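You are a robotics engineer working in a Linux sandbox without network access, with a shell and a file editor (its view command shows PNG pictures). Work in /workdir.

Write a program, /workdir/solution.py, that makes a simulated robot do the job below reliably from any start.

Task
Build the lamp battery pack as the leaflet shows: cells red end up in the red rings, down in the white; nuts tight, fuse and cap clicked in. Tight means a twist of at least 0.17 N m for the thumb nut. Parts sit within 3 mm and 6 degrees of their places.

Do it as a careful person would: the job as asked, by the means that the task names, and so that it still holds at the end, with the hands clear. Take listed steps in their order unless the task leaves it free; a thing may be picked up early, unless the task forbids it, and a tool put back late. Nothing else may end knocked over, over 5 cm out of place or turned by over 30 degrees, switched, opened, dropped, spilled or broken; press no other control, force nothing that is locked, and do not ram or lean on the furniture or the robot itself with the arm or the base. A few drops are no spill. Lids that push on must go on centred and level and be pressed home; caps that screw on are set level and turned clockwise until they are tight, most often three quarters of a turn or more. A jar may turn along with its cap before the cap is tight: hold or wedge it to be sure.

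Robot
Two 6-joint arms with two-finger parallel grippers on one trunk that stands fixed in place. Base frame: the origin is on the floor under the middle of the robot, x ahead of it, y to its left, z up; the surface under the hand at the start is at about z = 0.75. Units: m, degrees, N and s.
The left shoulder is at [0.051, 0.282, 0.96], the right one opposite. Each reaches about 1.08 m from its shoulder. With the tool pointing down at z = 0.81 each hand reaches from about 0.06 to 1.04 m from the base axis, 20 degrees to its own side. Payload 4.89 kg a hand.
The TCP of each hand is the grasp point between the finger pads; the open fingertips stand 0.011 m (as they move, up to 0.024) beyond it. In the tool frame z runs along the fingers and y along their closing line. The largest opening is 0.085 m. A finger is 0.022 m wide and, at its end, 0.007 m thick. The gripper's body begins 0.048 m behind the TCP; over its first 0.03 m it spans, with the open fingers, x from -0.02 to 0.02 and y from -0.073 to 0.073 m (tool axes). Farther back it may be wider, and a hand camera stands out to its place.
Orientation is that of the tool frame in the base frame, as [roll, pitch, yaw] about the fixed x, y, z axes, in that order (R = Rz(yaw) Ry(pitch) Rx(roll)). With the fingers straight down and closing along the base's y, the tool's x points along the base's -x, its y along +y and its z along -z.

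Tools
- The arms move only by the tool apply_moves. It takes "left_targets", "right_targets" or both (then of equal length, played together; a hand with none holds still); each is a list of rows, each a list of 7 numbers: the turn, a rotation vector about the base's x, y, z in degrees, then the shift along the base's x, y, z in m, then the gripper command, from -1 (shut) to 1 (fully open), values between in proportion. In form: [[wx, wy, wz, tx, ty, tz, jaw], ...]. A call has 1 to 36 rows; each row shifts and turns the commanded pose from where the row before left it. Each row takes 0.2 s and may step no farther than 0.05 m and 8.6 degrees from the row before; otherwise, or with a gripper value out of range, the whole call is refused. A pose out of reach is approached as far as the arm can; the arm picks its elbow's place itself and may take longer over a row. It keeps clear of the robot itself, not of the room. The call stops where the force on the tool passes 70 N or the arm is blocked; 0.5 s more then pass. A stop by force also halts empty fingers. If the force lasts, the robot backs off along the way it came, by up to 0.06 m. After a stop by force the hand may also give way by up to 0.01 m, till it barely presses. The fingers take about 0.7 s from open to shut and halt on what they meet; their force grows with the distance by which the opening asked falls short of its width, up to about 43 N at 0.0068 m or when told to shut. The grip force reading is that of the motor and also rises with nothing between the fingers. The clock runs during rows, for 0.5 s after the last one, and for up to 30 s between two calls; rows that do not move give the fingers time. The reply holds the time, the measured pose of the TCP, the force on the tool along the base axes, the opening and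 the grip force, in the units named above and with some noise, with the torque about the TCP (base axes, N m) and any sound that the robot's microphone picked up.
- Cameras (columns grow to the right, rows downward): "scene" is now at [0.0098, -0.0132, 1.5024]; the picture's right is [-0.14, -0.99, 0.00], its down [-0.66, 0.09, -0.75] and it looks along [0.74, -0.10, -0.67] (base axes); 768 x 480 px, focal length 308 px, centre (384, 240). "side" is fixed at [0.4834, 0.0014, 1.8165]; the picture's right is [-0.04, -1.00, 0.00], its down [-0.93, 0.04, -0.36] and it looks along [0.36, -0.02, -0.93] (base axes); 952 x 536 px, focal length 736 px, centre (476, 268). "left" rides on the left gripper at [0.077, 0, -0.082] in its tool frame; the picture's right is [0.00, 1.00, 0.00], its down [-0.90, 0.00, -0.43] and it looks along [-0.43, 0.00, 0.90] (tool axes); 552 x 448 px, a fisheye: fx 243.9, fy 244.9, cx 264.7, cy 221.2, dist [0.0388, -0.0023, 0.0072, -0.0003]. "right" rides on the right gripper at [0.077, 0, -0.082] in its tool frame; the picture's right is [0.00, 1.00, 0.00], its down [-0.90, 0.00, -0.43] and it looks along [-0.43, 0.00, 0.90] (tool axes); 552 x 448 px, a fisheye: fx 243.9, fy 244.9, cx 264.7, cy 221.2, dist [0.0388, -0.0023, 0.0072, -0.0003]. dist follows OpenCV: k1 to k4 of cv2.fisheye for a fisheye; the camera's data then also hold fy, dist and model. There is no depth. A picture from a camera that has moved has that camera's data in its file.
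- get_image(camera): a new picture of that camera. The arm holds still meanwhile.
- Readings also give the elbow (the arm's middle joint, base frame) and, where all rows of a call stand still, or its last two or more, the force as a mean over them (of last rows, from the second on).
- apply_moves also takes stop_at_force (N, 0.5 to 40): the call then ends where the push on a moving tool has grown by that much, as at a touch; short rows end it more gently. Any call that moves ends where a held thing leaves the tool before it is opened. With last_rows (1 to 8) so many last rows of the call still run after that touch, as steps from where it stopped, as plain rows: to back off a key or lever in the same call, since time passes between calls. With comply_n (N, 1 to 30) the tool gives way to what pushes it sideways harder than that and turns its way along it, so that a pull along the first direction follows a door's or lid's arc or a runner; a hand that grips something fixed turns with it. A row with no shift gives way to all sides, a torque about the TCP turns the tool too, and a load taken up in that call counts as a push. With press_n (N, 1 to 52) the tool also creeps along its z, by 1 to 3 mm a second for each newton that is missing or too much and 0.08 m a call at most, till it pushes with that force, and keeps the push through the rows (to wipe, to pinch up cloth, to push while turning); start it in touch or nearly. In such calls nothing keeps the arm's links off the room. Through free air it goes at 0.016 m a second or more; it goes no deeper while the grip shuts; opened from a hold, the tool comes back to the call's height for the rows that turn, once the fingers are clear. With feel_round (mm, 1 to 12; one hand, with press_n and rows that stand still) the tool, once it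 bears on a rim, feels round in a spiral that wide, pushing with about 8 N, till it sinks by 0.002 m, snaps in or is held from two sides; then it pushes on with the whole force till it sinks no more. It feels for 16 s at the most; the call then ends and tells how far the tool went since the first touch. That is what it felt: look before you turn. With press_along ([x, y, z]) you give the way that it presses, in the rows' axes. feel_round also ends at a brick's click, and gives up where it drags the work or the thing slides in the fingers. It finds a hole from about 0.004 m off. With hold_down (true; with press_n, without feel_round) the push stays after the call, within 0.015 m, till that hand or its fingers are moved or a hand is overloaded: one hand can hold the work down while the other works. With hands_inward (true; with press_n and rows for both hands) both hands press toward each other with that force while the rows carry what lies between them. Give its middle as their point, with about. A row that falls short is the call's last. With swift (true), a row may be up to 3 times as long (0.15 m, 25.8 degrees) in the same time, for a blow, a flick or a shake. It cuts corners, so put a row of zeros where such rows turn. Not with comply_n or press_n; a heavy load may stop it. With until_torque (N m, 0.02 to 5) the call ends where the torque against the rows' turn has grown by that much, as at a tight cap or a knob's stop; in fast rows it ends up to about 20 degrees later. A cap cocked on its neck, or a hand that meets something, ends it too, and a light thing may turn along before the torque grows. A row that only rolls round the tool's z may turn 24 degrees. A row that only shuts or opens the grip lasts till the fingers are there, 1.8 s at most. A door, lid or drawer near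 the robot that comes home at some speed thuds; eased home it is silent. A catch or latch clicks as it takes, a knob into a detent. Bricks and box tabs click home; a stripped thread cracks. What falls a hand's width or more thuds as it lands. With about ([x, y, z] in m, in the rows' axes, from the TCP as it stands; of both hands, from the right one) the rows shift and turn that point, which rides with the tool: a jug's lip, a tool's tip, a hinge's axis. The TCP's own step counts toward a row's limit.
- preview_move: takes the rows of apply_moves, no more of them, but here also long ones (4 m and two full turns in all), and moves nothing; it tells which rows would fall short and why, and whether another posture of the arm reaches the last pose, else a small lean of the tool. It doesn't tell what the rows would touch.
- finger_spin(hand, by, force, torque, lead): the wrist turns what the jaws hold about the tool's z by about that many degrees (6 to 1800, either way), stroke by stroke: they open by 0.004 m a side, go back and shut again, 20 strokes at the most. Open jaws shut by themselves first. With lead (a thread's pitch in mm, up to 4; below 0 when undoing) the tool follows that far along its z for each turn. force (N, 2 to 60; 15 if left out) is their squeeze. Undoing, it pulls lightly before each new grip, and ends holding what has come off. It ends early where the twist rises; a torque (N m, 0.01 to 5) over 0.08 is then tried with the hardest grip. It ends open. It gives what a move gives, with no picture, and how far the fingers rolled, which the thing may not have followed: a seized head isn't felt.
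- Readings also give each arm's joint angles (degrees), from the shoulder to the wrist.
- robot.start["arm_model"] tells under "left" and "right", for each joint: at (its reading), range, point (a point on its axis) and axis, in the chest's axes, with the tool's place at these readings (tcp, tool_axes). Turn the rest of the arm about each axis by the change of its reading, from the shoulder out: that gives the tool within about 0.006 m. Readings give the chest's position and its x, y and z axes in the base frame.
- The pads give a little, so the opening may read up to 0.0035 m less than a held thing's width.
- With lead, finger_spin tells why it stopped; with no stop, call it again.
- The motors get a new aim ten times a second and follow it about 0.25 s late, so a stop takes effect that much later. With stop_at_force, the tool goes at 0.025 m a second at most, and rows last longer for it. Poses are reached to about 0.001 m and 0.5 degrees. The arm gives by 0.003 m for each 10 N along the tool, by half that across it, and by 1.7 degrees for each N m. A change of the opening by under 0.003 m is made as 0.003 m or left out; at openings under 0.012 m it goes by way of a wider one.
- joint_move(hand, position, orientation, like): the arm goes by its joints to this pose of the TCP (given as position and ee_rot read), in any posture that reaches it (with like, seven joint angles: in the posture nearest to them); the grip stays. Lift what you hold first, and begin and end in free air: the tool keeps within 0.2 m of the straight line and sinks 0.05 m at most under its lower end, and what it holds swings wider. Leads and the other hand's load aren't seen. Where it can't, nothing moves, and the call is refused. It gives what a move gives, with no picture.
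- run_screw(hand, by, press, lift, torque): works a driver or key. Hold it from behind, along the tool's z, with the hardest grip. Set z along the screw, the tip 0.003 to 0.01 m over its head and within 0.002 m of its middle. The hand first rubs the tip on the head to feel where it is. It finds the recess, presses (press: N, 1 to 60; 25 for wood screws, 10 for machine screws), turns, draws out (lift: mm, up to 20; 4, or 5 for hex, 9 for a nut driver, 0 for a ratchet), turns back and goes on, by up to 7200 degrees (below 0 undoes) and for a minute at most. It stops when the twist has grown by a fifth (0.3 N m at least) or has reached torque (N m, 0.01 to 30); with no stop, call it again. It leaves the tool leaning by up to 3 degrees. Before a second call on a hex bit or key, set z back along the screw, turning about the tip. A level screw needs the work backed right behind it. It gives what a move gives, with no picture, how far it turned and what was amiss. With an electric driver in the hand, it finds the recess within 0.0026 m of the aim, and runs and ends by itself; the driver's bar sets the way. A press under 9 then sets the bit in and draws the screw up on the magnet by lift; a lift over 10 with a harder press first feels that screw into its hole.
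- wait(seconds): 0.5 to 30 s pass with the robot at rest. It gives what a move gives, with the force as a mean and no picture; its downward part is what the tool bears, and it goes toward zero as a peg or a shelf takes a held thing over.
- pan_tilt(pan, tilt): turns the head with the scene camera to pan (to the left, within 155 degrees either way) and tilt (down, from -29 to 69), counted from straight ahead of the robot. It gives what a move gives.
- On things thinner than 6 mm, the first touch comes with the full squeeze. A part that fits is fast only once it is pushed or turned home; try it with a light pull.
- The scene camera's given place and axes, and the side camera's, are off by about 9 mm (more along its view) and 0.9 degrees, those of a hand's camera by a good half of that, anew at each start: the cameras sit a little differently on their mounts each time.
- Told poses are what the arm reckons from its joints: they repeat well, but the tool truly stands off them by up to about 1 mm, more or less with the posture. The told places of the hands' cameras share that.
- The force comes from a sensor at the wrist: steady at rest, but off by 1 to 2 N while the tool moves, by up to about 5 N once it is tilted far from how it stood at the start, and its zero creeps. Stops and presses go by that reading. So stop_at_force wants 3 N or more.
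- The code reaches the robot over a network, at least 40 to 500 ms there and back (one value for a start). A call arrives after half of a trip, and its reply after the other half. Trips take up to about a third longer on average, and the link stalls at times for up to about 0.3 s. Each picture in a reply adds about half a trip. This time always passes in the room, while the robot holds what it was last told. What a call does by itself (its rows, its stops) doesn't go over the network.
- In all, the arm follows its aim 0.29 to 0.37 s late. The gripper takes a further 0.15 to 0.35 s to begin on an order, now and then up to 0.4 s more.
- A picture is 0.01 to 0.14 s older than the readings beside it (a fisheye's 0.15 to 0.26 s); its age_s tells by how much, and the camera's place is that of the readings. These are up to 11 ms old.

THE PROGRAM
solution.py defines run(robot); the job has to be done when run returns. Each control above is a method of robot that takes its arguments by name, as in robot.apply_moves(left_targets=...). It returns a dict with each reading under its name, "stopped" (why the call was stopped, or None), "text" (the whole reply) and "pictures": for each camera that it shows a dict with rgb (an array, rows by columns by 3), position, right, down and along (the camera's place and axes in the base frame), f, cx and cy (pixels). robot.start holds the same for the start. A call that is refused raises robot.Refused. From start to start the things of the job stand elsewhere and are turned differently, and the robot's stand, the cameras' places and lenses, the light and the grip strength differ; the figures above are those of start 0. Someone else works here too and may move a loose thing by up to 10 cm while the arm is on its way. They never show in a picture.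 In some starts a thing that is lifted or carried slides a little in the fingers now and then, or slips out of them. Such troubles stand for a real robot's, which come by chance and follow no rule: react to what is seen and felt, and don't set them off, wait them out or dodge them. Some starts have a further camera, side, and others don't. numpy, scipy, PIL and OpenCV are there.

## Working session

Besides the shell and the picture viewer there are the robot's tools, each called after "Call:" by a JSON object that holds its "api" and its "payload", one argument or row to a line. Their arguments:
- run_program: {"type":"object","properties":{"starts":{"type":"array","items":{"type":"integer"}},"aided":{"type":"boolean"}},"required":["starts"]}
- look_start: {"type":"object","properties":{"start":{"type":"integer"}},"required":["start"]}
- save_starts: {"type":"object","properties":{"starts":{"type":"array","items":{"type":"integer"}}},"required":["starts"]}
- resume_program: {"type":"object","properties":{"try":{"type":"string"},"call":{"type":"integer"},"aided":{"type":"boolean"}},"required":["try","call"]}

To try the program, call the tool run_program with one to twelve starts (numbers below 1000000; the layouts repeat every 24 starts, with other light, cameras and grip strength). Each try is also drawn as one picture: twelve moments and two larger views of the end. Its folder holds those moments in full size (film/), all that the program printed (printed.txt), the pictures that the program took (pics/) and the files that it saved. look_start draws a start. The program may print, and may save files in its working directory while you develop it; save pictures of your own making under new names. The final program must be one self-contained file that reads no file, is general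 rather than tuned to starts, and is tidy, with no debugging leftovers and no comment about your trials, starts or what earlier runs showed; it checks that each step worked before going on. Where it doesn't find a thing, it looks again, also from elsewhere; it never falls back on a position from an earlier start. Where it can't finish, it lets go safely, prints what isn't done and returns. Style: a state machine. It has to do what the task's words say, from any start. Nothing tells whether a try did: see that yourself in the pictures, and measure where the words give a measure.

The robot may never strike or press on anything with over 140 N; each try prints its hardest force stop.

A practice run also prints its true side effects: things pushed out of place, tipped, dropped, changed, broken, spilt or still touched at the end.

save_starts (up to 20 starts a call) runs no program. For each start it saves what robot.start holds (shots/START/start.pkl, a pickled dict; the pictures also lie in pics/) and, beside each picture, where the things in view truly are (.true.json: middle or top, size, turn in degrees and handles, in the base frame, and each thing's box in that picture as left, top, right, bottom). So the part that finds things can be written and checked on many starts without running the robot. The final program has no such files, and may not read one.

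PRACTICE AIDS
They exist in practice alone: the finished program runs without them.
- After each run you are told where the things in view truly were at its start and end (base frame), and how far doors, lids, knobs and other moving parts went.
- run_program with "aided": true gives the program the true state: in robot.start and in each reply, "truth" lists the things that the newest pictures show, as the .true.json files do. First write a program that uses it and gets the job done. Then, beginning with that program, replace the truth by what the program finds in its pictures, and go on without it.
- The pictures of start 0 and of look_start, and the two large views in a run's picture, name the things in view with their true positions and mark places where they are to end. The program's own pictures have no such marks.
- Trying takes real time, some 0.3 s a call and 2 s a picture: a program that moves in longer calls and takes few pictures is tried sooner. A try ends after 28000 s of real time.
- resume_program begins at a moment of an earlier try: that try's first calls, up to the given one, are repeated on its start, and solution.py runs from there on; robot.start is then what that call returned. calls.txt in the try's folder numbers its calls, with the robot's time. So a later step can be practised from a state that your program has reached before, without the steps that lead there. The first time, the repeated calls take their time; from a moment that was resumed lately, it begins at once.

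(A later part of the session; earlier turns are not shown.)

```bash
cd /workdir && wc -l src/*.py dev/tail.py && cat src/70_job.py
```

```text
  201 src/10_geometry.py
  150 src/20_kit.py
   93 src/30_arm.py
  125 src/40_camera.py
  175 src/45_vision.py
  164 src/47_find.py
  220 src/50_hand.py
  182 src/60_plan.py
  457 src/70_job.py
   81 dev/tail.py
 1848 total
# --------------------------------------------------------------------------- the job

# Viewpoints for the left hand, mirrored for the right: x, y of the point looked at; yaw, tilt, distance.
FIRST_LOOKS = [(0.68, 0.1), (0.74, -0.05), (0.62, 0.25)]
HOLDER_TOUR = [(0, 0, 0, 0, 0.16), (0, 0, 50, 0, 0.12), (0, 0, 110, 0, 0.12), (0, 0, 90, -30, 0.14),
               (0, 0, -45, 25, 0.14), (0, 0, -80, 0, 0.12), (0, 0, -150, 0, 0.12)]
TABLE_TOUR = [(-0.17, 0.1, -40, 0, 0.2), (-0.17, 0.34, 30, 0, 0.2), (0, 0.4, 80, 5, 0.2), (0.04, 0.36, -70, 0, 0.2),
              (0.17, 0.3, 10, 30, 0.2), (0.06, 0.22, 0, 10, 0.2), (0.2, 0.12, -20, 35, 0.2)]
UNKNOWN_THINGS = box((-430, 170), 1220, (TABLE_LEVEL / MM, TALLEST / MM))
ANY_LEAFLET = box(20, 1220, (0, 302)).moved(pose((0.185, 0, TABLE_LEVEL), turn(EY, 30)))
NUT_TORQUE, NUT_PITCH = 0.3, 1.0
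MOST_SETBACKS, MOST_ROUNDS, MOST_SEARCHES = 10, 30, 3   # for each part


class Job:
    """The state machine. Each state is a method that returns the next state."""

    def __init__(self, robot):
        self.link = Link(robot)
        self.hands = [Hand(self.link, side) for side in SIDES]
        self.uncalibrated = list(self.hands)
        self.steps = leaflet_steps()
        self.seats = [seat for step in self.steps for seat in step]
        self.holder = Part(HOLDER, pose())
        self.backdrop = [ANY_LEAFLET]
        self.loose, self.views = [], []
        self.hand = self.hands[0]   # the hand at work
        self.transfer = None
        self.seat = None            # the seat that is worked on; None on the way to a resting place
        self.last_seen = None       # where a missing part was last known to be
        self.setbacks = self.rounds = self.searches = self.progress = 0

    def run(self):
        state = self.calibrate
        while state:
            try:
                state = state()
            except Setback as setback:
                print(f"Setback in {state.__name__}: {setback}")
                self.setbacks += 1
                state = self.recover if self.setbacks <= MOST_SETBACKS else self.finish

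    # ---- what is known

    @property
    def pack(self):
        return [self.holder] + [seat.part for seat in self.seats if seat.part]

    @property
    def missing(self):
        known = [part.kind for part in self.loose + self.pack]
        return [kind for kind in KINDS for _ in range(kind.count - known.count(kind))]

    def obstacles(self, *but):
        parts = [part for part in self.pack + self.loose if part not in but]
        return FIXTURES + self.backdrop + [solid for part in parts for solid in part.solids()]

    def planner(self, *ignored):
        return Planner(self.hands, lambda part: self.obstacles(part, *ignored), min(1.5, 0.5 * self.setbacks), self.setbacks)

    def in_seat(self, seat, height=0.0):
        """A part as it would stand in a seat, or some way above it."""
        base = next(part for part in self.pack if part.kind is seat.base)
        return Part(seat.kind, shifted(base.T @ seat.home, height * base.axis))

    def goal_pose(self, height):
        """The tool's pose that holds the load at some height above its seat or its resting place."""
        goal = self.transfer.goal
        goal = self.in_seat(self.seat, height).nearest(goal) if self.seat else shifted(goal, height * EZ)
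        return goal @ inverse(self.hand.grip)

    def lose(self, part):
        self.loose = [other for other in self.loose if other is not part]
        for seat in self.seats:
            seat.part = None if seat.part is part else seat.part
        self.last_seen = part.position

    def cross_check(self, views):
        """Strikes out the loose parts that these pictures show to be gone."""
        for part in self.loose:
            others = self.obstacles(part)
            near = [v for v in views if np.linalg.norm(v.eye - part.position) < 0.3 and v.sees(part.skin(), others).mean() > 0.5]
            if len(near) > 1 and max(evidence(part, [view], others)[1] for view in near) < 0.15:
                self.lose(part)

    def locate_pack(self, view):
        """Measures the pack, which has some play in its rails; under the cover the studs show where the holder is."""
        usual, upset, moving = ((1.2, 1.2, 0.5), (0.05, 0.05, 0.8)), ((6, 6, 2), (2, 1, 3)), self.pack
        for anchor in [part for part in self.pack if part.kind is COVER] + [self.holder]:
            change = track(anchor, view, self.obstacles(anchor), usual, upset) @ inverse(anchor.T)
            for part in moving:
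                part.T = change @ part.T
            upset, moving = None, [part for part in moving if part.kind not in (COVER, CAP)]

    def locate_load(self, view):
        """Measures the held part, which may have slid or turned between the pads."""
        hand, part = self.hand, self.hand.load
        twist = 1.0 if part.kind is COVER else 0.3
        usual, upset = ((0.6, 0.15, 0.4), (0.3, 0.7, twist)), ((3, 0.15, 3), (0.3, 8, 4 * twist))
        edge_on = part.kind is CIRCUIT
        part.T = track(part, view, self.obstacles(part), usual, None if edge_on else upset, hand.T[:3, :3])
        hand.grip = inverse(hand.T) @ part.T

    # ---- moves that several states share

    def park(self, hand):
        T = inverse(hand.jig) @ pose((0.4, 0.5 * hand.sign, 1.08), tool_rotation(0))
        if mismatch(hand.T, T)[0] > 0.03:
            hand.travel(T, self.obstacles())

    def take_turn(self, hand):
        """Makes a hand the one at work, and takes the other out of its way."""
        self.hand = hand
        for other in self.hands:
            if other is not hand:
                self.park(other)

    def tour(self, hand, stops):
        """Pictures from some viewpoints, of which those out of reach are left out."""
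        self.take_turn(hand)
        views = []
        for x, y, yaw, tilt, distance in stops:
            point = np.array([x, y * hand.sign, BOARD_LEVEL if x or y else 0])
            T = hand.viewpoint(point, yaw * hand.sign, tilt, distance, self.obstacles() + [UNKNOWN_THINGS])
            if T is not None:
                if hand.T[2, 3] < 0.11:
                    hand.travel(shifted(hand.T, (0.13 - hand.T[2, 3]) * (EZ + 0.3 * hand.homeward(hand.T[:3, 3]))), self.obstacles())
                hand.travel(T, self.obstacles() + [UNKNOWN_THINGS], FULL_OPENING)
                views.append(hand.look())
        return views

    def align(self, height):
        """Measures the load and the pack in one picture, and brings the load over its seat."""
        hand, seat = self.hand, self.seat
        view = hand.look()
        self.locate_load(view)
        self.locate_pack(view)
        if hand.room(self.goal_pose(seat.engaged - MM), hand.opening, self.obstacles(hand.load)) < -2 * MM:
            raise Setback(f"the {seat.kind.name} can't be fitted as it now lies in the fingers")
        hand.home_in(self.goal_pose(height))

    def enter(self, radius):
        """Lowers the load into its seat, feeling round for the hole where it meets the rim; tells whether it is in."""
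        hand, seat = self.hand, self.seat
        hand.lower(self.goal_pose(seat.short - 3 * MM), 1.5 * MM)
        touched, held = hand.T, False
        if touched[2, 3] - self.goal_pose(0)[2, 3] > seat.engaged:
            held = "two sides" in hand.push_down(10, feel_round=radius)
            hand.check_load()
        if seat.kind in SNAPPING and self.link.clicked:
            return True
        beside = np.linalg.norm((hand.T - touched)[:2, 3]) > (radius + 2) * MM
        return not beside and (hand.T[2, 3] - self.goal_pose(0)[2, 3] < seat.engaged or held and seat.kind in SNAPPING)

    def come_above(self, tool_sets, opening):
        """Brings a hand above one of the tool poses, from the earliest set that a hand can reach, and returns that pose."""
        for tools, hand in itertools.product(tool_sets, sorted(self.hands, key=lambda hand: hand is not self.hand)):
            k = stance(hand, tools, opening, self.obstacles(self.seat.part), 0.03)[1]
            if k is not None:
                self.take_turn(hand)
                hand.travel(shifted(tools[k], 0.03 * EZ), self.obstacles(), opening)
                before = self.in_seat(self.seat).position
                self.locate_pack(hand.look())
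                return shifted(tools[k], self.in_seat(self.seat).position - before)
        raise Setback(f"no hand reaches the {self.seat.kind.name}")

    # ---- the states

    def calibrate(self):
        """Finds the holder with a hand's camera, calibrates the camera on it and looks over that side of the table."""
        hand = self.uncalibrated[0]
        self.take_turn(hand)
        for x, y in FIRST_LOOKS:
            T = inverse(hand.jig) @ pose((x, y * hand.sign, 0.98), tool_rotation(0, 10))
            hand.travel(T, self.obstacles() + [UNKNOWN_THINGS], FULL_OPENING)
            if find_holder(hand.look()):
                break
        else:
            raise Setback("the holder is not in sight")
        views = self.tour(hand, [(x, y, yaw + 12 * self.setbacks, *rest) for x, y, yaw, *rest in HOLDER_TOUR])
        if not calibrate(hand, views):
            raise Setback(f"the {hand.side} camera's pictures of the holder disagree")
        self.views += views + self.tour(hand, TABLE_TOUR)
        self.uncalibrated.remove(hand)
        return self.calibrate if self.uncalibrated else self.survey

    def survey(self):
        """Finds the leaflet and all the loose parts in pictures of the whole table."""
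        views, self.views, self.loose = self.views, [], []
        if self.backdrop[0] is ANY_LEAFLET and (leaflet := find_leaflet(views, FIXTURES + self.holder.solids())):
            self.backdrop = leaflet.solids()
        self.loose = discover(self.missing, views, self.obstacles())
        return self.choose

    def search(self):
        """Looks for missing parts: first about the place where one was last seen, then everywhere."""
        if self.last_seen is None:
            self.searches += 1
            shift, self.views = 0.04 * (self.searches - 2), []
            for hand in self.hands:
                stops = [(x + shift, y + shift, yaw + 20 * self.searches, *rest) for x, y, yaw, *rest in TABLE_TOUR]
                self.views += self.tour(hand, HOLDER_TOUR[::3] + stops)
            return self.survey
        spot, self.last_seen = self.last_seen, None
        hand = min(self.hands, key=lambda hand: np.linalg.norm(hand.shoulder - spot))
        outward, tilt = heading(-hand.homeward(spot)) * hand.sign, 30 * ramp(spot[0], -0.05, 0.2)
        views = self.tour(hand, [(spot[0], spot[1] * hand.sign + 1e-6, outward + yaw, tilt + more, 0.19)
                                 for yaw, more in ((-100, -tilt), (-45, 10), (0, 0), (45, 10), (100, -tilt))])
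        self.cross_check(views)
        self.last_seen = None
        region = np.clip([spot - (0.16, 0.16, 1), spot + (0.16, 0.16, 1)], *WHOLE_TABLE)
        self.loose += discover(self.missing, views, self.obstacles(), region)
        return self.choose

    def choose(self):
        """Decides what comes next in the leaflet's first unfinished step."""
        done = sum(seat.done for seat in self.seats)
        if done > self.progress:
            self.progress, self.setbacks, self.rounds = done, 0, 0
        self.rounds += 1
        seats = next(filter(None, ([seat for seat in step if not seat.done] for step in self.steps)), None)
        if seats is None or self.rounds > MOST_ROUNDS:
            return self.finish
        if not self.missing:
            self.searches = 0
        elif self.searches < MOST_SEARCHES:
            return self.search
        kind = seats[0].kind
        parts = sorted((part for part in self.loose if part.kind is kind), key=lambda part: np.linalg.norm(part.position))
        for self.seat in seats:
            if self.seat.part:
                return self.tighten if kind is NUT else self.press
            for part in parts:   # one that was in doubt may have been found in its seat after all
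                distance, angle = mismatch(part.T, self.in_seat(self.seat).nearest(part.T))
                if distance < self.seat.engaged and angle < 12:
                    self.loose.remove(part)
                    self.seat.part = part
                    return self.choose
        if not parts:
            print(f"No {kind.name} was found.")
            return self.finish
        homes = [self.in_seat(seat, seat.short) for seat in seats]
        self.transfer = self.plan(parts, Site([T for home in homes for T in home.equivalents()], seats[0].rim, seats[0].rise - seats[0].short))
        self.seat = next((seat for seat, home in zip(seats, homes) if mismatch(home.T, self.transfer.goal)[0] < MM), None)
        self.transfer.part.T = self.transfer.start
        return self.approach

    def plan(self, parts, goal):
        """A transfer that brings one of the parts to the goal, or nearer to it, or clears the way for that."""
        planner = self.planner()
        for upset in range(3):   # the parts that need the least turning over come first
            batch = [part for part in parts if round(1 - part.axis @ goal.poses[0][:3, 2]) == upset]
            for way, part in itertools.product((planner.direct, planner.roundabout), batch):
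                if transfer := way(part, goal):
                    return transfer
        for part in parts:
            def nearness(other):
                return clearance(np.array([part.position, goal.poses[0][:3, 3]]), other.solids(), 1) - other.kind.radius

            for other in sorted((other for other in self.loose if other is not part), key=nearness)[:3]:
                without = self.planner(other)
                if (without.direct(part, goal) or without.roundabout(part, goal)) and (transfer := planner.aside(other)):
                    return transfer
        raise Setback(f"no way to fit a {parts[0].kind.name}")

    def approach(self):
        """Measures the part from two sides, ending right above it."""
        transfer = self.transfer
        hand, part, solids = transfer.hand, transfer.part, self.obstacles()
        self.take_turn(hand)
        hover = shifted(part.T @ transfer.hold, HOVER * EZ)
        rolled = (shifted(hover, up * EZ) @ pose(rotation=turn(EZ, sign * roll))
                  for roll in (85, 60, 40) for up in (0.01, 0.03) for sign in (1, -1))
        views = []
        for T in [*itertools.islice((T for T in rolled if hand.room(T, transfer.opening, solids) > 0.012), 1), hover]:
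            hand.travel(T, solids, transfer.opening)
            views.append(hand.look())
        self.cross_check(views)
        others = self.obstacles(part)
        if refit(part, views, others, 3) < 0.4 or fit(Part(part.kind, part.T), views[-1:], others, 1, 1) < 0.25:
            self.lose(part)
        distance, angle = mismatch(part.T, transfer.start)
        if self.missing and self.searches < MOST_SEARCHES or part not in self.loose or distance > 4 * MM or angle > 6:
            raise Setback(f"things are not where they were round the {part.kind.name}")
        self.views = views
        return self.grasp

    def grasp(self):
        """Lowers the fingers round the part, looks once more, shuts them and lifts it clear."""
        transfer, hand, part = self.transfer, self.hand, self.transfer.part
        hand.home_in(shifted(part.T @ transfer.hold, HOVER * EZ))
        left = hand.lower(part.T @ transfer.hold)
        if left > 3 * MM:
            self.lose(part)
            raise Setback(f"the fingers met something on their way down to the {part.kind.name}")
        view = hand.look()
        if fit(Part(part.kind, part.T), [view], self.obstacles(part), 1, 1) < 0.25:
            self.lose(part)
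            raise Setback(f"the {part.kind.name} is not between the fingers")
        fit(part, self.views + [view], self.obstacles(part), 1, (0.3, 0.3, 1) if part.lean < 2 else 2, (3, 2))
        target = part.T @ transfer.hold
        hand.home_in(shifted(target, max(0, hand.T[2, 3] - target[2, 3]) * EZ) if left > MM else target)

        hand.set_opening(0)
        if abs(hand.opening - transfer.width) > min(2.5 * MM, 0.7 * transfer.width):
            hand.set_opening(transfer.opening)
            self.lose(part)
            raise Setback(f"the fingers missed the {part.kind.name}")
        hand.load, hand.pinched, hand.grip = part, hand.opening, squared(inverse(hand.T) @ part.T, transfer.hold)
        hand.rise(0.035)
        return self.carry

    def carry(self):
        """Takes the load to a place above its goal."""
        self.locate_load(self.hand.look())
        self.hand.travel(self.goal_pose(self.seat.rise if self.seat else 0.02), self.obstacles(self.hand.load))
        return self.insert if self.seat else self.set_down

    def set_down(self):
        """Lowers the load onto its resting place until the table bears it."""
        self.locate_load(self.hand.look())
        self.hand.home_in(self.goal_pose(10 * MM))
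        self.hand.lower(self.goal_pose(-5 * MM), 1.2 * MM, 3.5)
        return self.release

    def insert(self):
        """Brings the load into its seat, and presses a snapping part home."""
        hand, seat = self.hand, self.seat
        self.link.sounds = ""
        for radius in (2, 3, 4, 5):
            self.align(seat.rise)
            if hand.lower(self.goal_pose(seat.lead + 6 * MM)) < 2 * MM:
                self.align(seat.lead + 4 * MM)
                if self.enter(radius):
                    if seat.kind in SNAPPING and not self.link.clicked:
                        hand.press_home()
                    return self.release
            hand.rise(self.goal_pose(seat.rise)[2, 3] - hand.T[2, 3])
        raise Setback(f"the {seat.kind.name} does not go into its seat")

    def release(self):
        """Opens the fingers and draws them off upwards."""
        hand, part, seat = self.hand, self.hand.load, self.seat
        hand.load = None
        hand.set_opening(self.transfer.opening)
        if seat:
            self.loose.remove(part)
            seat.part, seat.fast = part, self.link.clicked if part.kind in SNAPPING else part.kind is not NUT
        hand.rise(0.03)
        return self.verify if seat else self.choose

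    def verify(self):
        """Checks in a picture that the part is in its seat."""
        seat, part, view = self.seat, self.seat.part, self.hand.look()
        self.locate_pack(view)
        leeway = 0 if seat.fast else seat.engaged / 2
        part.T = expected = self.in_seat(seat, leeway).nearest(part.T)
        met = fit(part, [view], self.obstacles(part), (1, 1, 1 + leeway / MM), 1.5)
        if met < 0.25 or mismatch(part.T, expected)[0] > 2.5 * MM + leeway:
            self.lose(part)
            raise Setback(f"the {part.kind.name} is not seen in its seat")
        part.T = expected
        return self.choose

    def press(self):
        """Presses the fuse or the cap with shut fingertips until it clicks."""
        seat = self.seat
        top = self.in_seat(seat).position + seat.kind.skin[:, 2].max() * EZ
        T = self.come_above(([pose(top + aside * R[:, 0] - fingertip_reach(0) * R[:, 2], R)
                              for R in (tool_rotation(yaw, tilt) for yaw in range(0, 360, 30))]
                             for tilt in (0, 8, 16) for aside in (0, 6 * MM, -6 * MM)), 0.0)
        self.link.sounds = ""
        self.hand.home_in(shifted(T, 0.015 * EZ))
        self.hand.lower(shifted(T, -3 * MM * EZ), 2 * MM)
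        self.hand.press_home()
        seat.fast = self.link.clicked or abs(self.hand.T[2, 3] - T[2, 3]) < 2 * MM
        self.hand.rise(0.035)
        return self.verify

    def tighten(self):
        """Spins a nut down its stud until it is tight. That may ease the other nut, which is then tried again."""
        seat, width = self.seat, 2 * NUT.main.half[0]
        tcp = self.in_seat(seat).position + (fingertip_reach(width) - 2 * MM) * EZ
        T = self.come_above([[pose(tcp, tool_rotation(yaw)) for yaw in range(0, 360, 30)]], opening_for(width))
        hand, rolled = self.hand, 0.0
        hand.home_in(shifted(T, 0.025 * EZ))
        if hand.lower(T) < 3 * MM:
            for _ in range(6):
                reply = self.link.call("finger_spin", hand=hand.side, by=1800, torque=NUT_TORQUE, lead=NUT_PITCH)
                rolled += float(reply.get("fingers rolled", 400))
                hand.asked = opening_for(width)
                if reply["stopped"]:
                    seat.fast = "torque asked for" in reply["stopped"]
                    break
                hand.home_in(shifted(hand.T, (T - hand.T)[2, 3] * EZ))
        hand.set_opening(opening_for(width))
        hand.rise(0.03)
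        if not seat.fast:
            self.lose(seat.part)
            raise Setback("the thumb nut does not get tight")
        for other in self.seats:
            if other.kind is NUT and other is not seat and rolled > 360:
                other.fast = False
        return self.verify

    def recover(self):
        """Takes stock after a setback: a part that has fallen is looked for, one that is still held is put down."""
        hand = self.hand
        if self.uncalibrated:
            return self.calibrate
        if hand.load is not None:
            hand.follow([], rest=3)
            if not hand.emptied:
                return self.stow
            self.lose(hand.load)
            hand.load = None
        if hand.room(hand.T, hand.opening, self.obstacles()) < 5 * MM or hand.T[2, 3] < 0.04:
            hand.rise(0.04)
        return self.choose

    def stow(self):
        """Carries a load that can't be fitted as it is held to a resting place, or back to where it was taken."""
        transfer, hand, part, planner = self.transfer, self.hand, self.hand.load, self.planner()
        hand.rise(0.03)
        transfer.goal, self.seat = transfer.start, None
        for rest in planner.resting_places(part):
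            poses = [T for T in planner.widened(part, rest).poses if angle_between((T @ inverse(hand.grip))[:3, 2], -EZ) < STEEPEST_TILT]
            k = stance(hand, [shifted(T, 2 * MM * EZ) @ inverse(hand.grip) for T in poses], transfer.opening, self.obstacles(part))[1]
            if k is not None:
                transfer.goal = poses[k]
                break
        return self.carry

    def finish(self):
        """Lets go of what is still held, takes the hands clear and reports."""
        for hand in sorted(self.hands, key=lambda hand: hand is not self.hand):
            try:
                if hand.load is not None:
                    hand.load = None
                    hand.lower(shifted(hand.T, (TABLE_LEVEL - hand.T[2, 3]) * EZ))
                    hand.set_opening(opening_for(hand.pinched))
                    hand.rise(0.05)
                self.park(hand)
            except Setback as setback:
                print(f"The {hand.side} hand stays where it is: {setback}")
        undone = [seat.kind.name for seat in self.seats if not seat.done]
        print("Not done: " + ", ".join(undone) if undone else "The pack is complete.")


def squared(grip, hold):
    """A part's pose in the tool's frame once the shutting pads have centred and squared its handle."""
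    grip = pose(grip[:3, 3], swing(grip[:3, :3] @ hold[:3, 1], EY) @ grip[:3, :3])
    return shifted(grip, -transform(grip, hold[:3, 3])[1] * EY)


def run(robot):
    Job(robot).run()
```

```bash
cd /workdir && cat src/50_hand.py src/60_plan.py
```

```text
# --------------------------------------------------------------------------- moving

FINGER_MARGIN, BODY_MARGIN, ARM_MARGIN = 0.4 * MM, 3 * MM, 70 * MM
ROW_SHIFT, ROW_TURN, ROWS_PER_CALL = 0.04, 8.0, 36
PRESSES = (18, 32, 50)


class Setback(Exception):
    """A step did not go as planned."""


class Link:
    """The robot and its newest readings."""

    def __init__(self, robot):
        self.robot = robot
        self.readings = robot.start
        self.sounds = ""

    def call(self, control, **arguments):
        try:
            reply = getattr(self.robot, control)(**arguments)
        except self.robot.Refused as refusal:
            raise Setback(f"{control} was refused: {refusal}") from None
        if "left_position" in reply:
            self.readings = reply
            self.sounds += "".join(line for line in reply["text"].splitlines() if line.startswith("heard"))
        return reply

    @property
    def clicked(self):
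        return "snap" in self.sounds or "click" in self.sounds


def between(A, B, shift=ROW_SHIFT):
    """Poses along the straight way from A (left out) to B."""
    spin = rotation_vector(B[:3, :3] @ A[:3, :3].T)
    way, angle = B[:3, 3] - A[:3, 3], np.linalg.norm(spin)
    count = max(1, math.ceil(max(np.linalg.norm(way) / shift, angle / ROW_TURN)))
    return [pose(A[:3, 3] + way * t, turn(unit(spin), angle * t) @ A[:3, :3]) for t in np.arange(1, count + 1) / count]


class Hand:
    """One arm with its gripper and camera. Poses are in the jig's frame."""

    def __init__(self, link, side):
        self.link, self.side, self.sign = link, side, SIDES[side]
        self.kinematics = Kinematics(side, link.readings["chest position"])
        self.jig = pose((0.8, 0, TABLE_HEIGHT - TABLE_LEVEL))   # the jig's frame, as this arm reckons it
        self.mount = pose()     # the camera's true frame in its told frame
        self.grey = np.full(3, 110.0)   # the camera's reading of a grey as light as the holder
        self.asked = min(self.opening, FULL_OPENING)
        self.load = None        # the part that is held
        self.grip = None        # its pose in the tool's frame
        self.pinched = 0.0      # the opening at which it was taken

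    def reading(self, name):
        return self.link.readings[f"{self.side}_{name}"]

    @property
    def opening(self):
        return self.reading("gripper_width")

    @property
    def told(self):
        return pose(self.reading("position"), Rotation.from_euler("xyz", self.reading("ee_rot"), True).as_matrix())

    @property
    def T(self):
        return inverse(self.jig) @ self.told

    @property
    def emptied(self):
        return self.opening < self.pinched - max(MM, 0.2 * self.pinched)

    @property
    def shoulder(self):
        return transform(inverse(self.jig), self.kinematics.base * self.kinematics.mirror)

    def joints(self, T):
        return self.kinematics.solve(self.jig @ T)

    def homeward(self, point):
        """The level direction from a point towards this arm's shoulder."""
        return unit((self.shoulder - point) * (1, 1, 0))

    def room(self, T, opening, solids, load=None):
        """How much room beyond the margins the arm has at a pose; below zero where it has none."""
        q = self.joints(T)
        if q is None:
            return -1.0
        fingers, body = gripper_points(round(opening / MM))
        spine = transform(inverse(self.jig), self.kinematics.forward(q)[1])
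        tests = [(transform(T, fingers), FINGER_MARGIN), (transform(T, body), BODY_MARGIN), (spine, ARM_MARGIN)]
        if load is not None:
            tests.append((transform(T, load), 0))
        least = 1.0
        for points, margin in tests:
            least = min(least, clearance(points, solids, margin + 0.03) - margin)
            if least < 0:
                break
        return least

    def follow(self, poses, rest=0, **options):
        """Goes through the poses, a row each, and rests for some rows; returns the last reply."""
        jaw = 2 * self.asked / FULL_OPENING - 1
        told = [self.told] + [self.jig @ T for T in poses]
        rows = [[*rotation_vector(B[:3, :3] @ A[:3, :3].T), *(B[:3, 3] - A[:3, 3]), jaw] for A, B in zip(told, told[1:])]
        rows = np.array(rows + [[0] * 6 + [jaw]] * rest, float).tolist()
        for first in range(0, len(rows), ROWS_PER_CALL):
            reply = self.link.call("apply_moves", **{f"{self.side}_targets": rows[first:first + ROWS_PER_CALL]}, **options)
            if reply["stopped"]:
                break
        return reply

    def go(self, poses):
        stopped = self.follow(poses, rest=1)["stopped"]
        self.check_load()
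        if stopped:
            raise Setback(stopped)

    def set_opening(self, opening):
        self.asked = float(np.clip(opening, 0, FULL_OPENING))
        return self.follow([], rest=1)

    def slide(self, T, shift=0.015):
        """Goes straight to a pose through free air."""
        self.go(between(self.T, T, shift))

    def home_in(self, T):
        """Goes to a pose nearby, unless the step is finer than the arm resolves."""
        distance, angle = mismatch(self.T, T)
        if distance > 0.6 * MM or angle > 0.4:
            self.slide(T)

    def rise(self, height):
        T = shifted(self.T, height * EZ)
        self.slide(T, 8 * MM)
        if self.T[2, 3] < T[2, 3] - 3 * MM:   # the first part of the way only eased a push
            self.slide(T, 8 * MM)

    def lower(self, T, step=4 * MM, force=5):
        """Goes straight towards a pose until it touches something; returns the height that is then left."""
        self.follow(between(self.T, T, step), stop_at_force=force)
        self.check_load()
        return self.T[2, 3] - T[2, 3]

    def push_down(self, force, **options):
        """Presses straight down; returns why the robot ended the push early, if it did."""
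        return self.follow([], 6, press_n=force, press_along=[0.0, 0.0, -1.0], **options)["stopped"] or ""

    def press_home(self):
        """Presses ever harder until a click is heard, then eases off."""
        for force in PRESSES:
            if not self.link.clicked:
                self.push_down(force)
        self.push_down(2)

    def check_load(self):
        """Keeps the held part's pose up to date, and objects if it has left the fingers."""
        if self.load is not None:
            self.load.T = self.T @ self.grip
            if self.emptied:
                raise Setback(f"the {self.load.kind.name} has left the {self.side} hand")

    def look(self):
        return View(self, self.link.call("get_image", camera=self.side)["pictures"][self.side])

    def sweep(self, A, B):
        """Poses from A (left out) to B along which all the joints turn evenly."""
        first, last = self.kinematics.joints(self.jig @ A), self.joints(B)
        if first is None or last is None:
            return None
        back, count = inverse(self.jig), math.ceil(np.abs(last - first).max() / ROW_TURN) + 1
        poses = [A]
        for t in np.arange(1, count + 1) / count:
            poses += between(poses[-1], back @ self.kinematics.forward(first + (last - first) * t)[0])
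        return poses[1:]

    def route(self, A, B, opening, solids, load=None):
        """A free way between two poses: up, across and down, if possible above all loose parts. None if there is none."""
        heights = max(A[2, 3], B[2, 3]) + np.array([0, 0.02, 0.04, 0.06, 0.08, 0.1, 0.12, 0.14])
        if np.linalg.norm((B - A)[:2, 3]) > 0.03:
            points = gripper_points(round(opening / MM))[0] if load is None else load
            safe = TALLEST - min((points @ T[2, :3]).min() for T in (A, B))
            heights = sorted(heights, key=lambda height: (height < safe, abs(height - safe)))
        for height, slant in itertools.product(heights, (0, 0.5, 1.2)):
            ends = [shifted(T, (height - T[2, 3]) * (EZ + slant * self.homeward(T[:3, 3]))) for T in (A, B)]
            across = self.sweep(*ends)
            if across is None:
                continue
            up, down = between(A, ends[0], 0.02), between(ends[1], B, 0.02)
            spare = [min(10 * MM, self.room(T, opening, solids, load) - MM) for T in (A, B)]
            fine = [T for a, b in zip(ends[:1] + across, across) for T in between(a, b, 0.02)]
            if all(self.room(T, opening, solids, load) >= least
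                   for leg, least in ((up, spare[0]), (down, spare[1]), (fine, min(spare))) for T in leg):
                return up + up[-1:] + across + across[-1:] + down
        return None

    def travel(self, T, solids, opening=None):
        """Goes to a pose by a free way, opening or shutting empty fingers as it goes."""
        load = None if self.load is None else transform(self.grip, self.load.kind.skin)
        way = self.route(self.T, T, max(self.opening, opening or 0), solids, load)
        if way is None:
            raise Setback(f"no free way for the {self.side} hand")
        if opening is not None:
            self.asked = opening
        self.go(way + way[-1:])

    def viewpoint(self, point, yaw, tilt, distance, solids):
        """A pose from which the camera sees a point, drawn towards the shoulder as far as need be."""
        R = tool_rotation(yaw, tilt)
        for back in np.arange(0, 0.2, 0.02):
            T = pose(point - distance * R[:, 2] + back * self.homeward(point), R)
            if self.joints(shifted(T, (EZ - self.homeward(point)) * 0.008)) is not None \
                    and self.room(T, FULL_OPENING, solids) > 0.012:
                return T
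        return None


# --------------------------------------------------------------------------- planning

TIP_MARGIN, STEEPEST_TILT = 1.2 * MM, 62
HOVER = 0.045


class Holds:
    """All the ways to pinch a kind of part: the tool's poses in the part's frame, and what each costs."""

    def __init__(self, kind):
        tilts = np.arange(-180, 180, 7.5) if kind.topples else np.arange(-45, 46, 7.5)
        batches = [self.batch(kind, handle, tilt) for handle in kind.handles for tilt in tilts]
        self.rotations, self.widths, self.corners = (np.array([b[k] for b in batches]) for k in range(3))
        self.places, self.costs = (np.concatenate([b[k] for b in batches]) for k in (3, 4))
        self.turn = np.repeat(np.arange(len(batches)), [len(b[4]) for b in batches])
        self.family = 1000 * self.turn + np.round(self.places[:, 2] / (6 * MM)).astype(int)

    @staticmethod
    def batch(kind, handle, tilt):
        """The holds with one orientation of the tool, the pads shifted over the handle."""
        R, span, width = tool_rotation(0, tilt), 0 if handle.round else handle.half[0], 2 * handle.half[1]
        step = max(0.6 * MM, handle.half[2] / 22)
        across, along = (np.arange(step / 2 - h, h + 1e-9, step) if h else np.zeros(1) for h in (span, handle.half[2]))
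        x, _, z = (np.array([(u, 0, v) for u in across for v in along]) @ R).T
        xs = np.arange(-(n := int((x.max() + PAD_HALF_WIDTH) / (1.5 * MM))), n + 1) * 1.5 * MM
        zs = np.arange(z.min(), z.max() + 0.012, step)
        beside, behind = xs[:, None] - x, zs[:, None] - z
        within_x, within_z = 1.0 * (np.abs(beside) < PAD_HALF_WIDTH), 1.0 * ((behind > 0) & (behind < 0.036))
        count = within_x @ within_z.T + 1e-9
        contact = count * step if handle.round else np.sqrt(2 * count) * step
        off_centre, depth = np.abs((beside * within_x) @ within_z.T) / count, within_x @ (behind * within_z).T / count
        cost = 3 * ramp(contact, 0.02, 0) + 60 * off_centre + 50 * np.abs(depth - 0.01)
        i, j = np.nonzero(contact > 3.5 * MM)
        R, reach = handle.T[:3, :3] @ R, fingertip_reach(width)
        places = handle.T[:3, 3] + np.outer(xs[i], R[:, 0]) + np.outer(zs[j] - reach, R[:, 2])
        corners = np.array([(a * PAD_HALF_WIDTH, b * (width / 2 + 0.012), reach) for a in (1, -1) for b in (1, -1)]) @ R.T
        floor = -1 if kind.topples else handle.bounds[0][2] + TIP_MARGIN
        free = places[:, 2] + corners[:, 2].min() > floor
        return R, width, corners, places[free], cost[i, j][free]

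    def costs_at(self, T, floor, tilt_weight):
        """What each hold costs for a part at pose T; infinite where the fingers would meet the floor."""
        up = T[2, :3]
        tilts = np.degrees(np.arccos(np.clip(-self.rotations[:, :, 2] @ up, -1, 1)))
        costs = np.where(tilts < STEEPEST_TILT, tilt_weight * (tilts / 45) ** 2, np.inf)[self.turn]
        lowest = T[2, 3] + self.places @ up + (self.corners @ up).min(1)[self.turn]
        return np.where(lowest > floor + TIP_MARGIN, costs, np.inf)


holds_of = functools.cache(Holds)


@dataclass
class Site:
    """Poses of a part that serve equally, the level of the floor round them and the lift that they call for."""
    poses: list
    floor: float
    rise: float = HOVER

    def by_attitude(self):
        groups = {}
        for T in self.poses:
            groups.setdefault(tuple(np.round(T[2, :3] * 4).astype(int)), []).append(T)
        return groups.values()


@dataclass
class Transfer:
    """One hand takes a part from its start to its goal, a seat or a resting place."""
    cost: float
    hand: Hand
    part: Part
    start: np.ndarray
    goal: np.ndarray
    hold: np.ndarray    # the tool's pose in the part's frame
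    width: float

    @property
    def opening(self):
        return opening_for(self.width)


def opening_for(width):
    return max(width + 0.01, 0.014)


def stance(hand, tools, opening, solids, rise=HOVER):
    """The cost and the index of the best of some tool poses; the cost is infinite if none will do."""
    ranked, best = [], (np.inf, None)
    for k, T in enumerate(tools):
        q = hand.joints(T)
        if q is not None and hand.joints(shifted(T, rise * EZ - 4 * MM * hand.homeward(T[:3, 3]))) is not None:
            ranked.append((0.4 * (q[5] / 170) ** 2 + 0.3 * ramp(q[2], 35, 12), k))
    for cost, k in sorted(ranked):
        if cost >= best[0]:
            break
        room = hand.room(tools[k], opening, solids)
        if room >= 0:
            best = min(best, (cost + 0.6 * ramp(room, 4 * MM, 0), k))
    return best


class Planner:
    """Finds transfers among the given obstacles. Chance varies its choices after a setback."""

    def __init__(self, hands, obstacles, chance=0.0, seed=0):
        self.hands, self.obstacles, self.chance = hands, obstacles, chance
        self.random = np.random.default_rng(seed)

    def transfer(self, part, start, goal):
        """The cheapest transfer between two sites, or None."""
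        holds, solids = holds_of(part.kind), self.obstacles(part)
        whims = self.chance * self.random.random(len(holds.rotations))[holds.turn]
        options, best = [], None
        for starts in start.by_attitude():
            picking = holds.costs + whims + holds.costs_at(starts[0], start.floor, 0.4)
            for goals in goal.by_attitude() if np.isfinite(picking).any() else ():
                costs = picking + holds.costs_at(goals[0], goal.floor, 1.0)
                usable = np.flatnonzero(np.isfinite(costs))
                usable = usable[np.argsort(costs[usable])]
                firsts = usable[np.unique(holds.family[usable], return_index=True)[1]]
                options += [(costs[k], k, starts, goals) for k in firsts]
        for cost, k, starts, goals in sorted(options, key=lambda option: option[0]):
            hold, width = pose(holds.places[k], holds.rotations[holds.turn[k]]), holds.widths[holds.turn[k]]
            for hand in self.hands:
                total, chosen = cost, []
                for poses, rise in ((starts, start.rise), (goals, goal.rise)):
                    if total < (best.cost - 0.05 if best else np.inf):
                        extra, index = stance(hand, [T @ hold for T in poses], opening_for(width), solids, rise)
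                        total += extra
                        chosen += [poses[index]] if index is not None else []
                if len(chosen) == 2 and (best is None or total < best.cost):
                    best = Transfer(total, hand, part, *chosen, hold, width)
        return best

    def origin(self, part):
        """The site where a part lies."""
        drop = cast(self.obstacles(part), part.position, -EZ[None])[0][0]
        return Site(part.equivalents(), max(TABLE_LEVEL, part.position[2] - drop))

    def resting_places(self, part):
        """Sites on the free table in front of the board, one for each attitude in which the part rests."""
        middle = np.mean([hand.shoulder for hand in self.hands], 0)[1]
        back = FIXTURES[1].bounds[0][0] - max(0.075, part.kind.radius + 0.02)
        solids = self.obstacles(part)[2:]
        spots = [np.array([back - x, middle + y, TABLE_LEVEL]) for x in (0, 0.04) for y in np.arange(-0.2, 0.21, 0.04)]
        spot = max(spots, key=lambda s: clearance(s[None], solids, 0.07 + part.kind.radius) - 0.05 * abs(s[1] - middle) + 0.02 * s[0])
        for attitude in part.kind.rests:
            place = spot - EZ * (part.kind.skin @ attitude[2]).min()
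            yield Site([pose(place, R @ attitude) for R in ALL_TURNS], TABLE_LEVEL)

    def widened(self, part, site):
        """A site together with all that the part's symmetry adds to it."""
        poses = {}
        for T in site.poses:
            poses.update({np.round(S[:3, :3] + 2, 2).tobytes(): S for S in Part(part.kind, T).equivalents()})
        return Site(list(poses.values()), site.floor)

    def direct(self, part, goal):
        return self.transfer(part, self.origin(part), goal)

    def roundabout(self, part, goal):
        """The first leg of the cheapest way to a goal that leads over a resting place, or None."""
        origin, legs = self.origin(part), []
        for rest in self.resting_places(part):
            anyhow = self.widened(part, rest)
            second = self.transfer(part, anyhow, goal)
            if second:
                first, toll = self.transfer(part, origin, self.widened(part, Site([second.start], rest.floor))), 0
                if first is None and np.linalg.norm((part.position - rest.poses[0][:3, 3])[:2]) > 0.03:
                    first, toll = self.transfer(part, origin, anyhow), 3
                if first:
                    first.cost += second.cost + toll + 1.5 * (first.goal[2, 2] < -0.9)
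                    legs.append(first)
        return min(legs, key=lambda leg: leg.cost, default=None)

    def aside(self, part):
        """A transfer to a resting place, or None."""
        legs = [self.direct(part, self.widened(part, rest)) for rest in self.resting_places(part)]
        return min(filter(None, legs), key=lambda leg: leg.cost, default=None)
```

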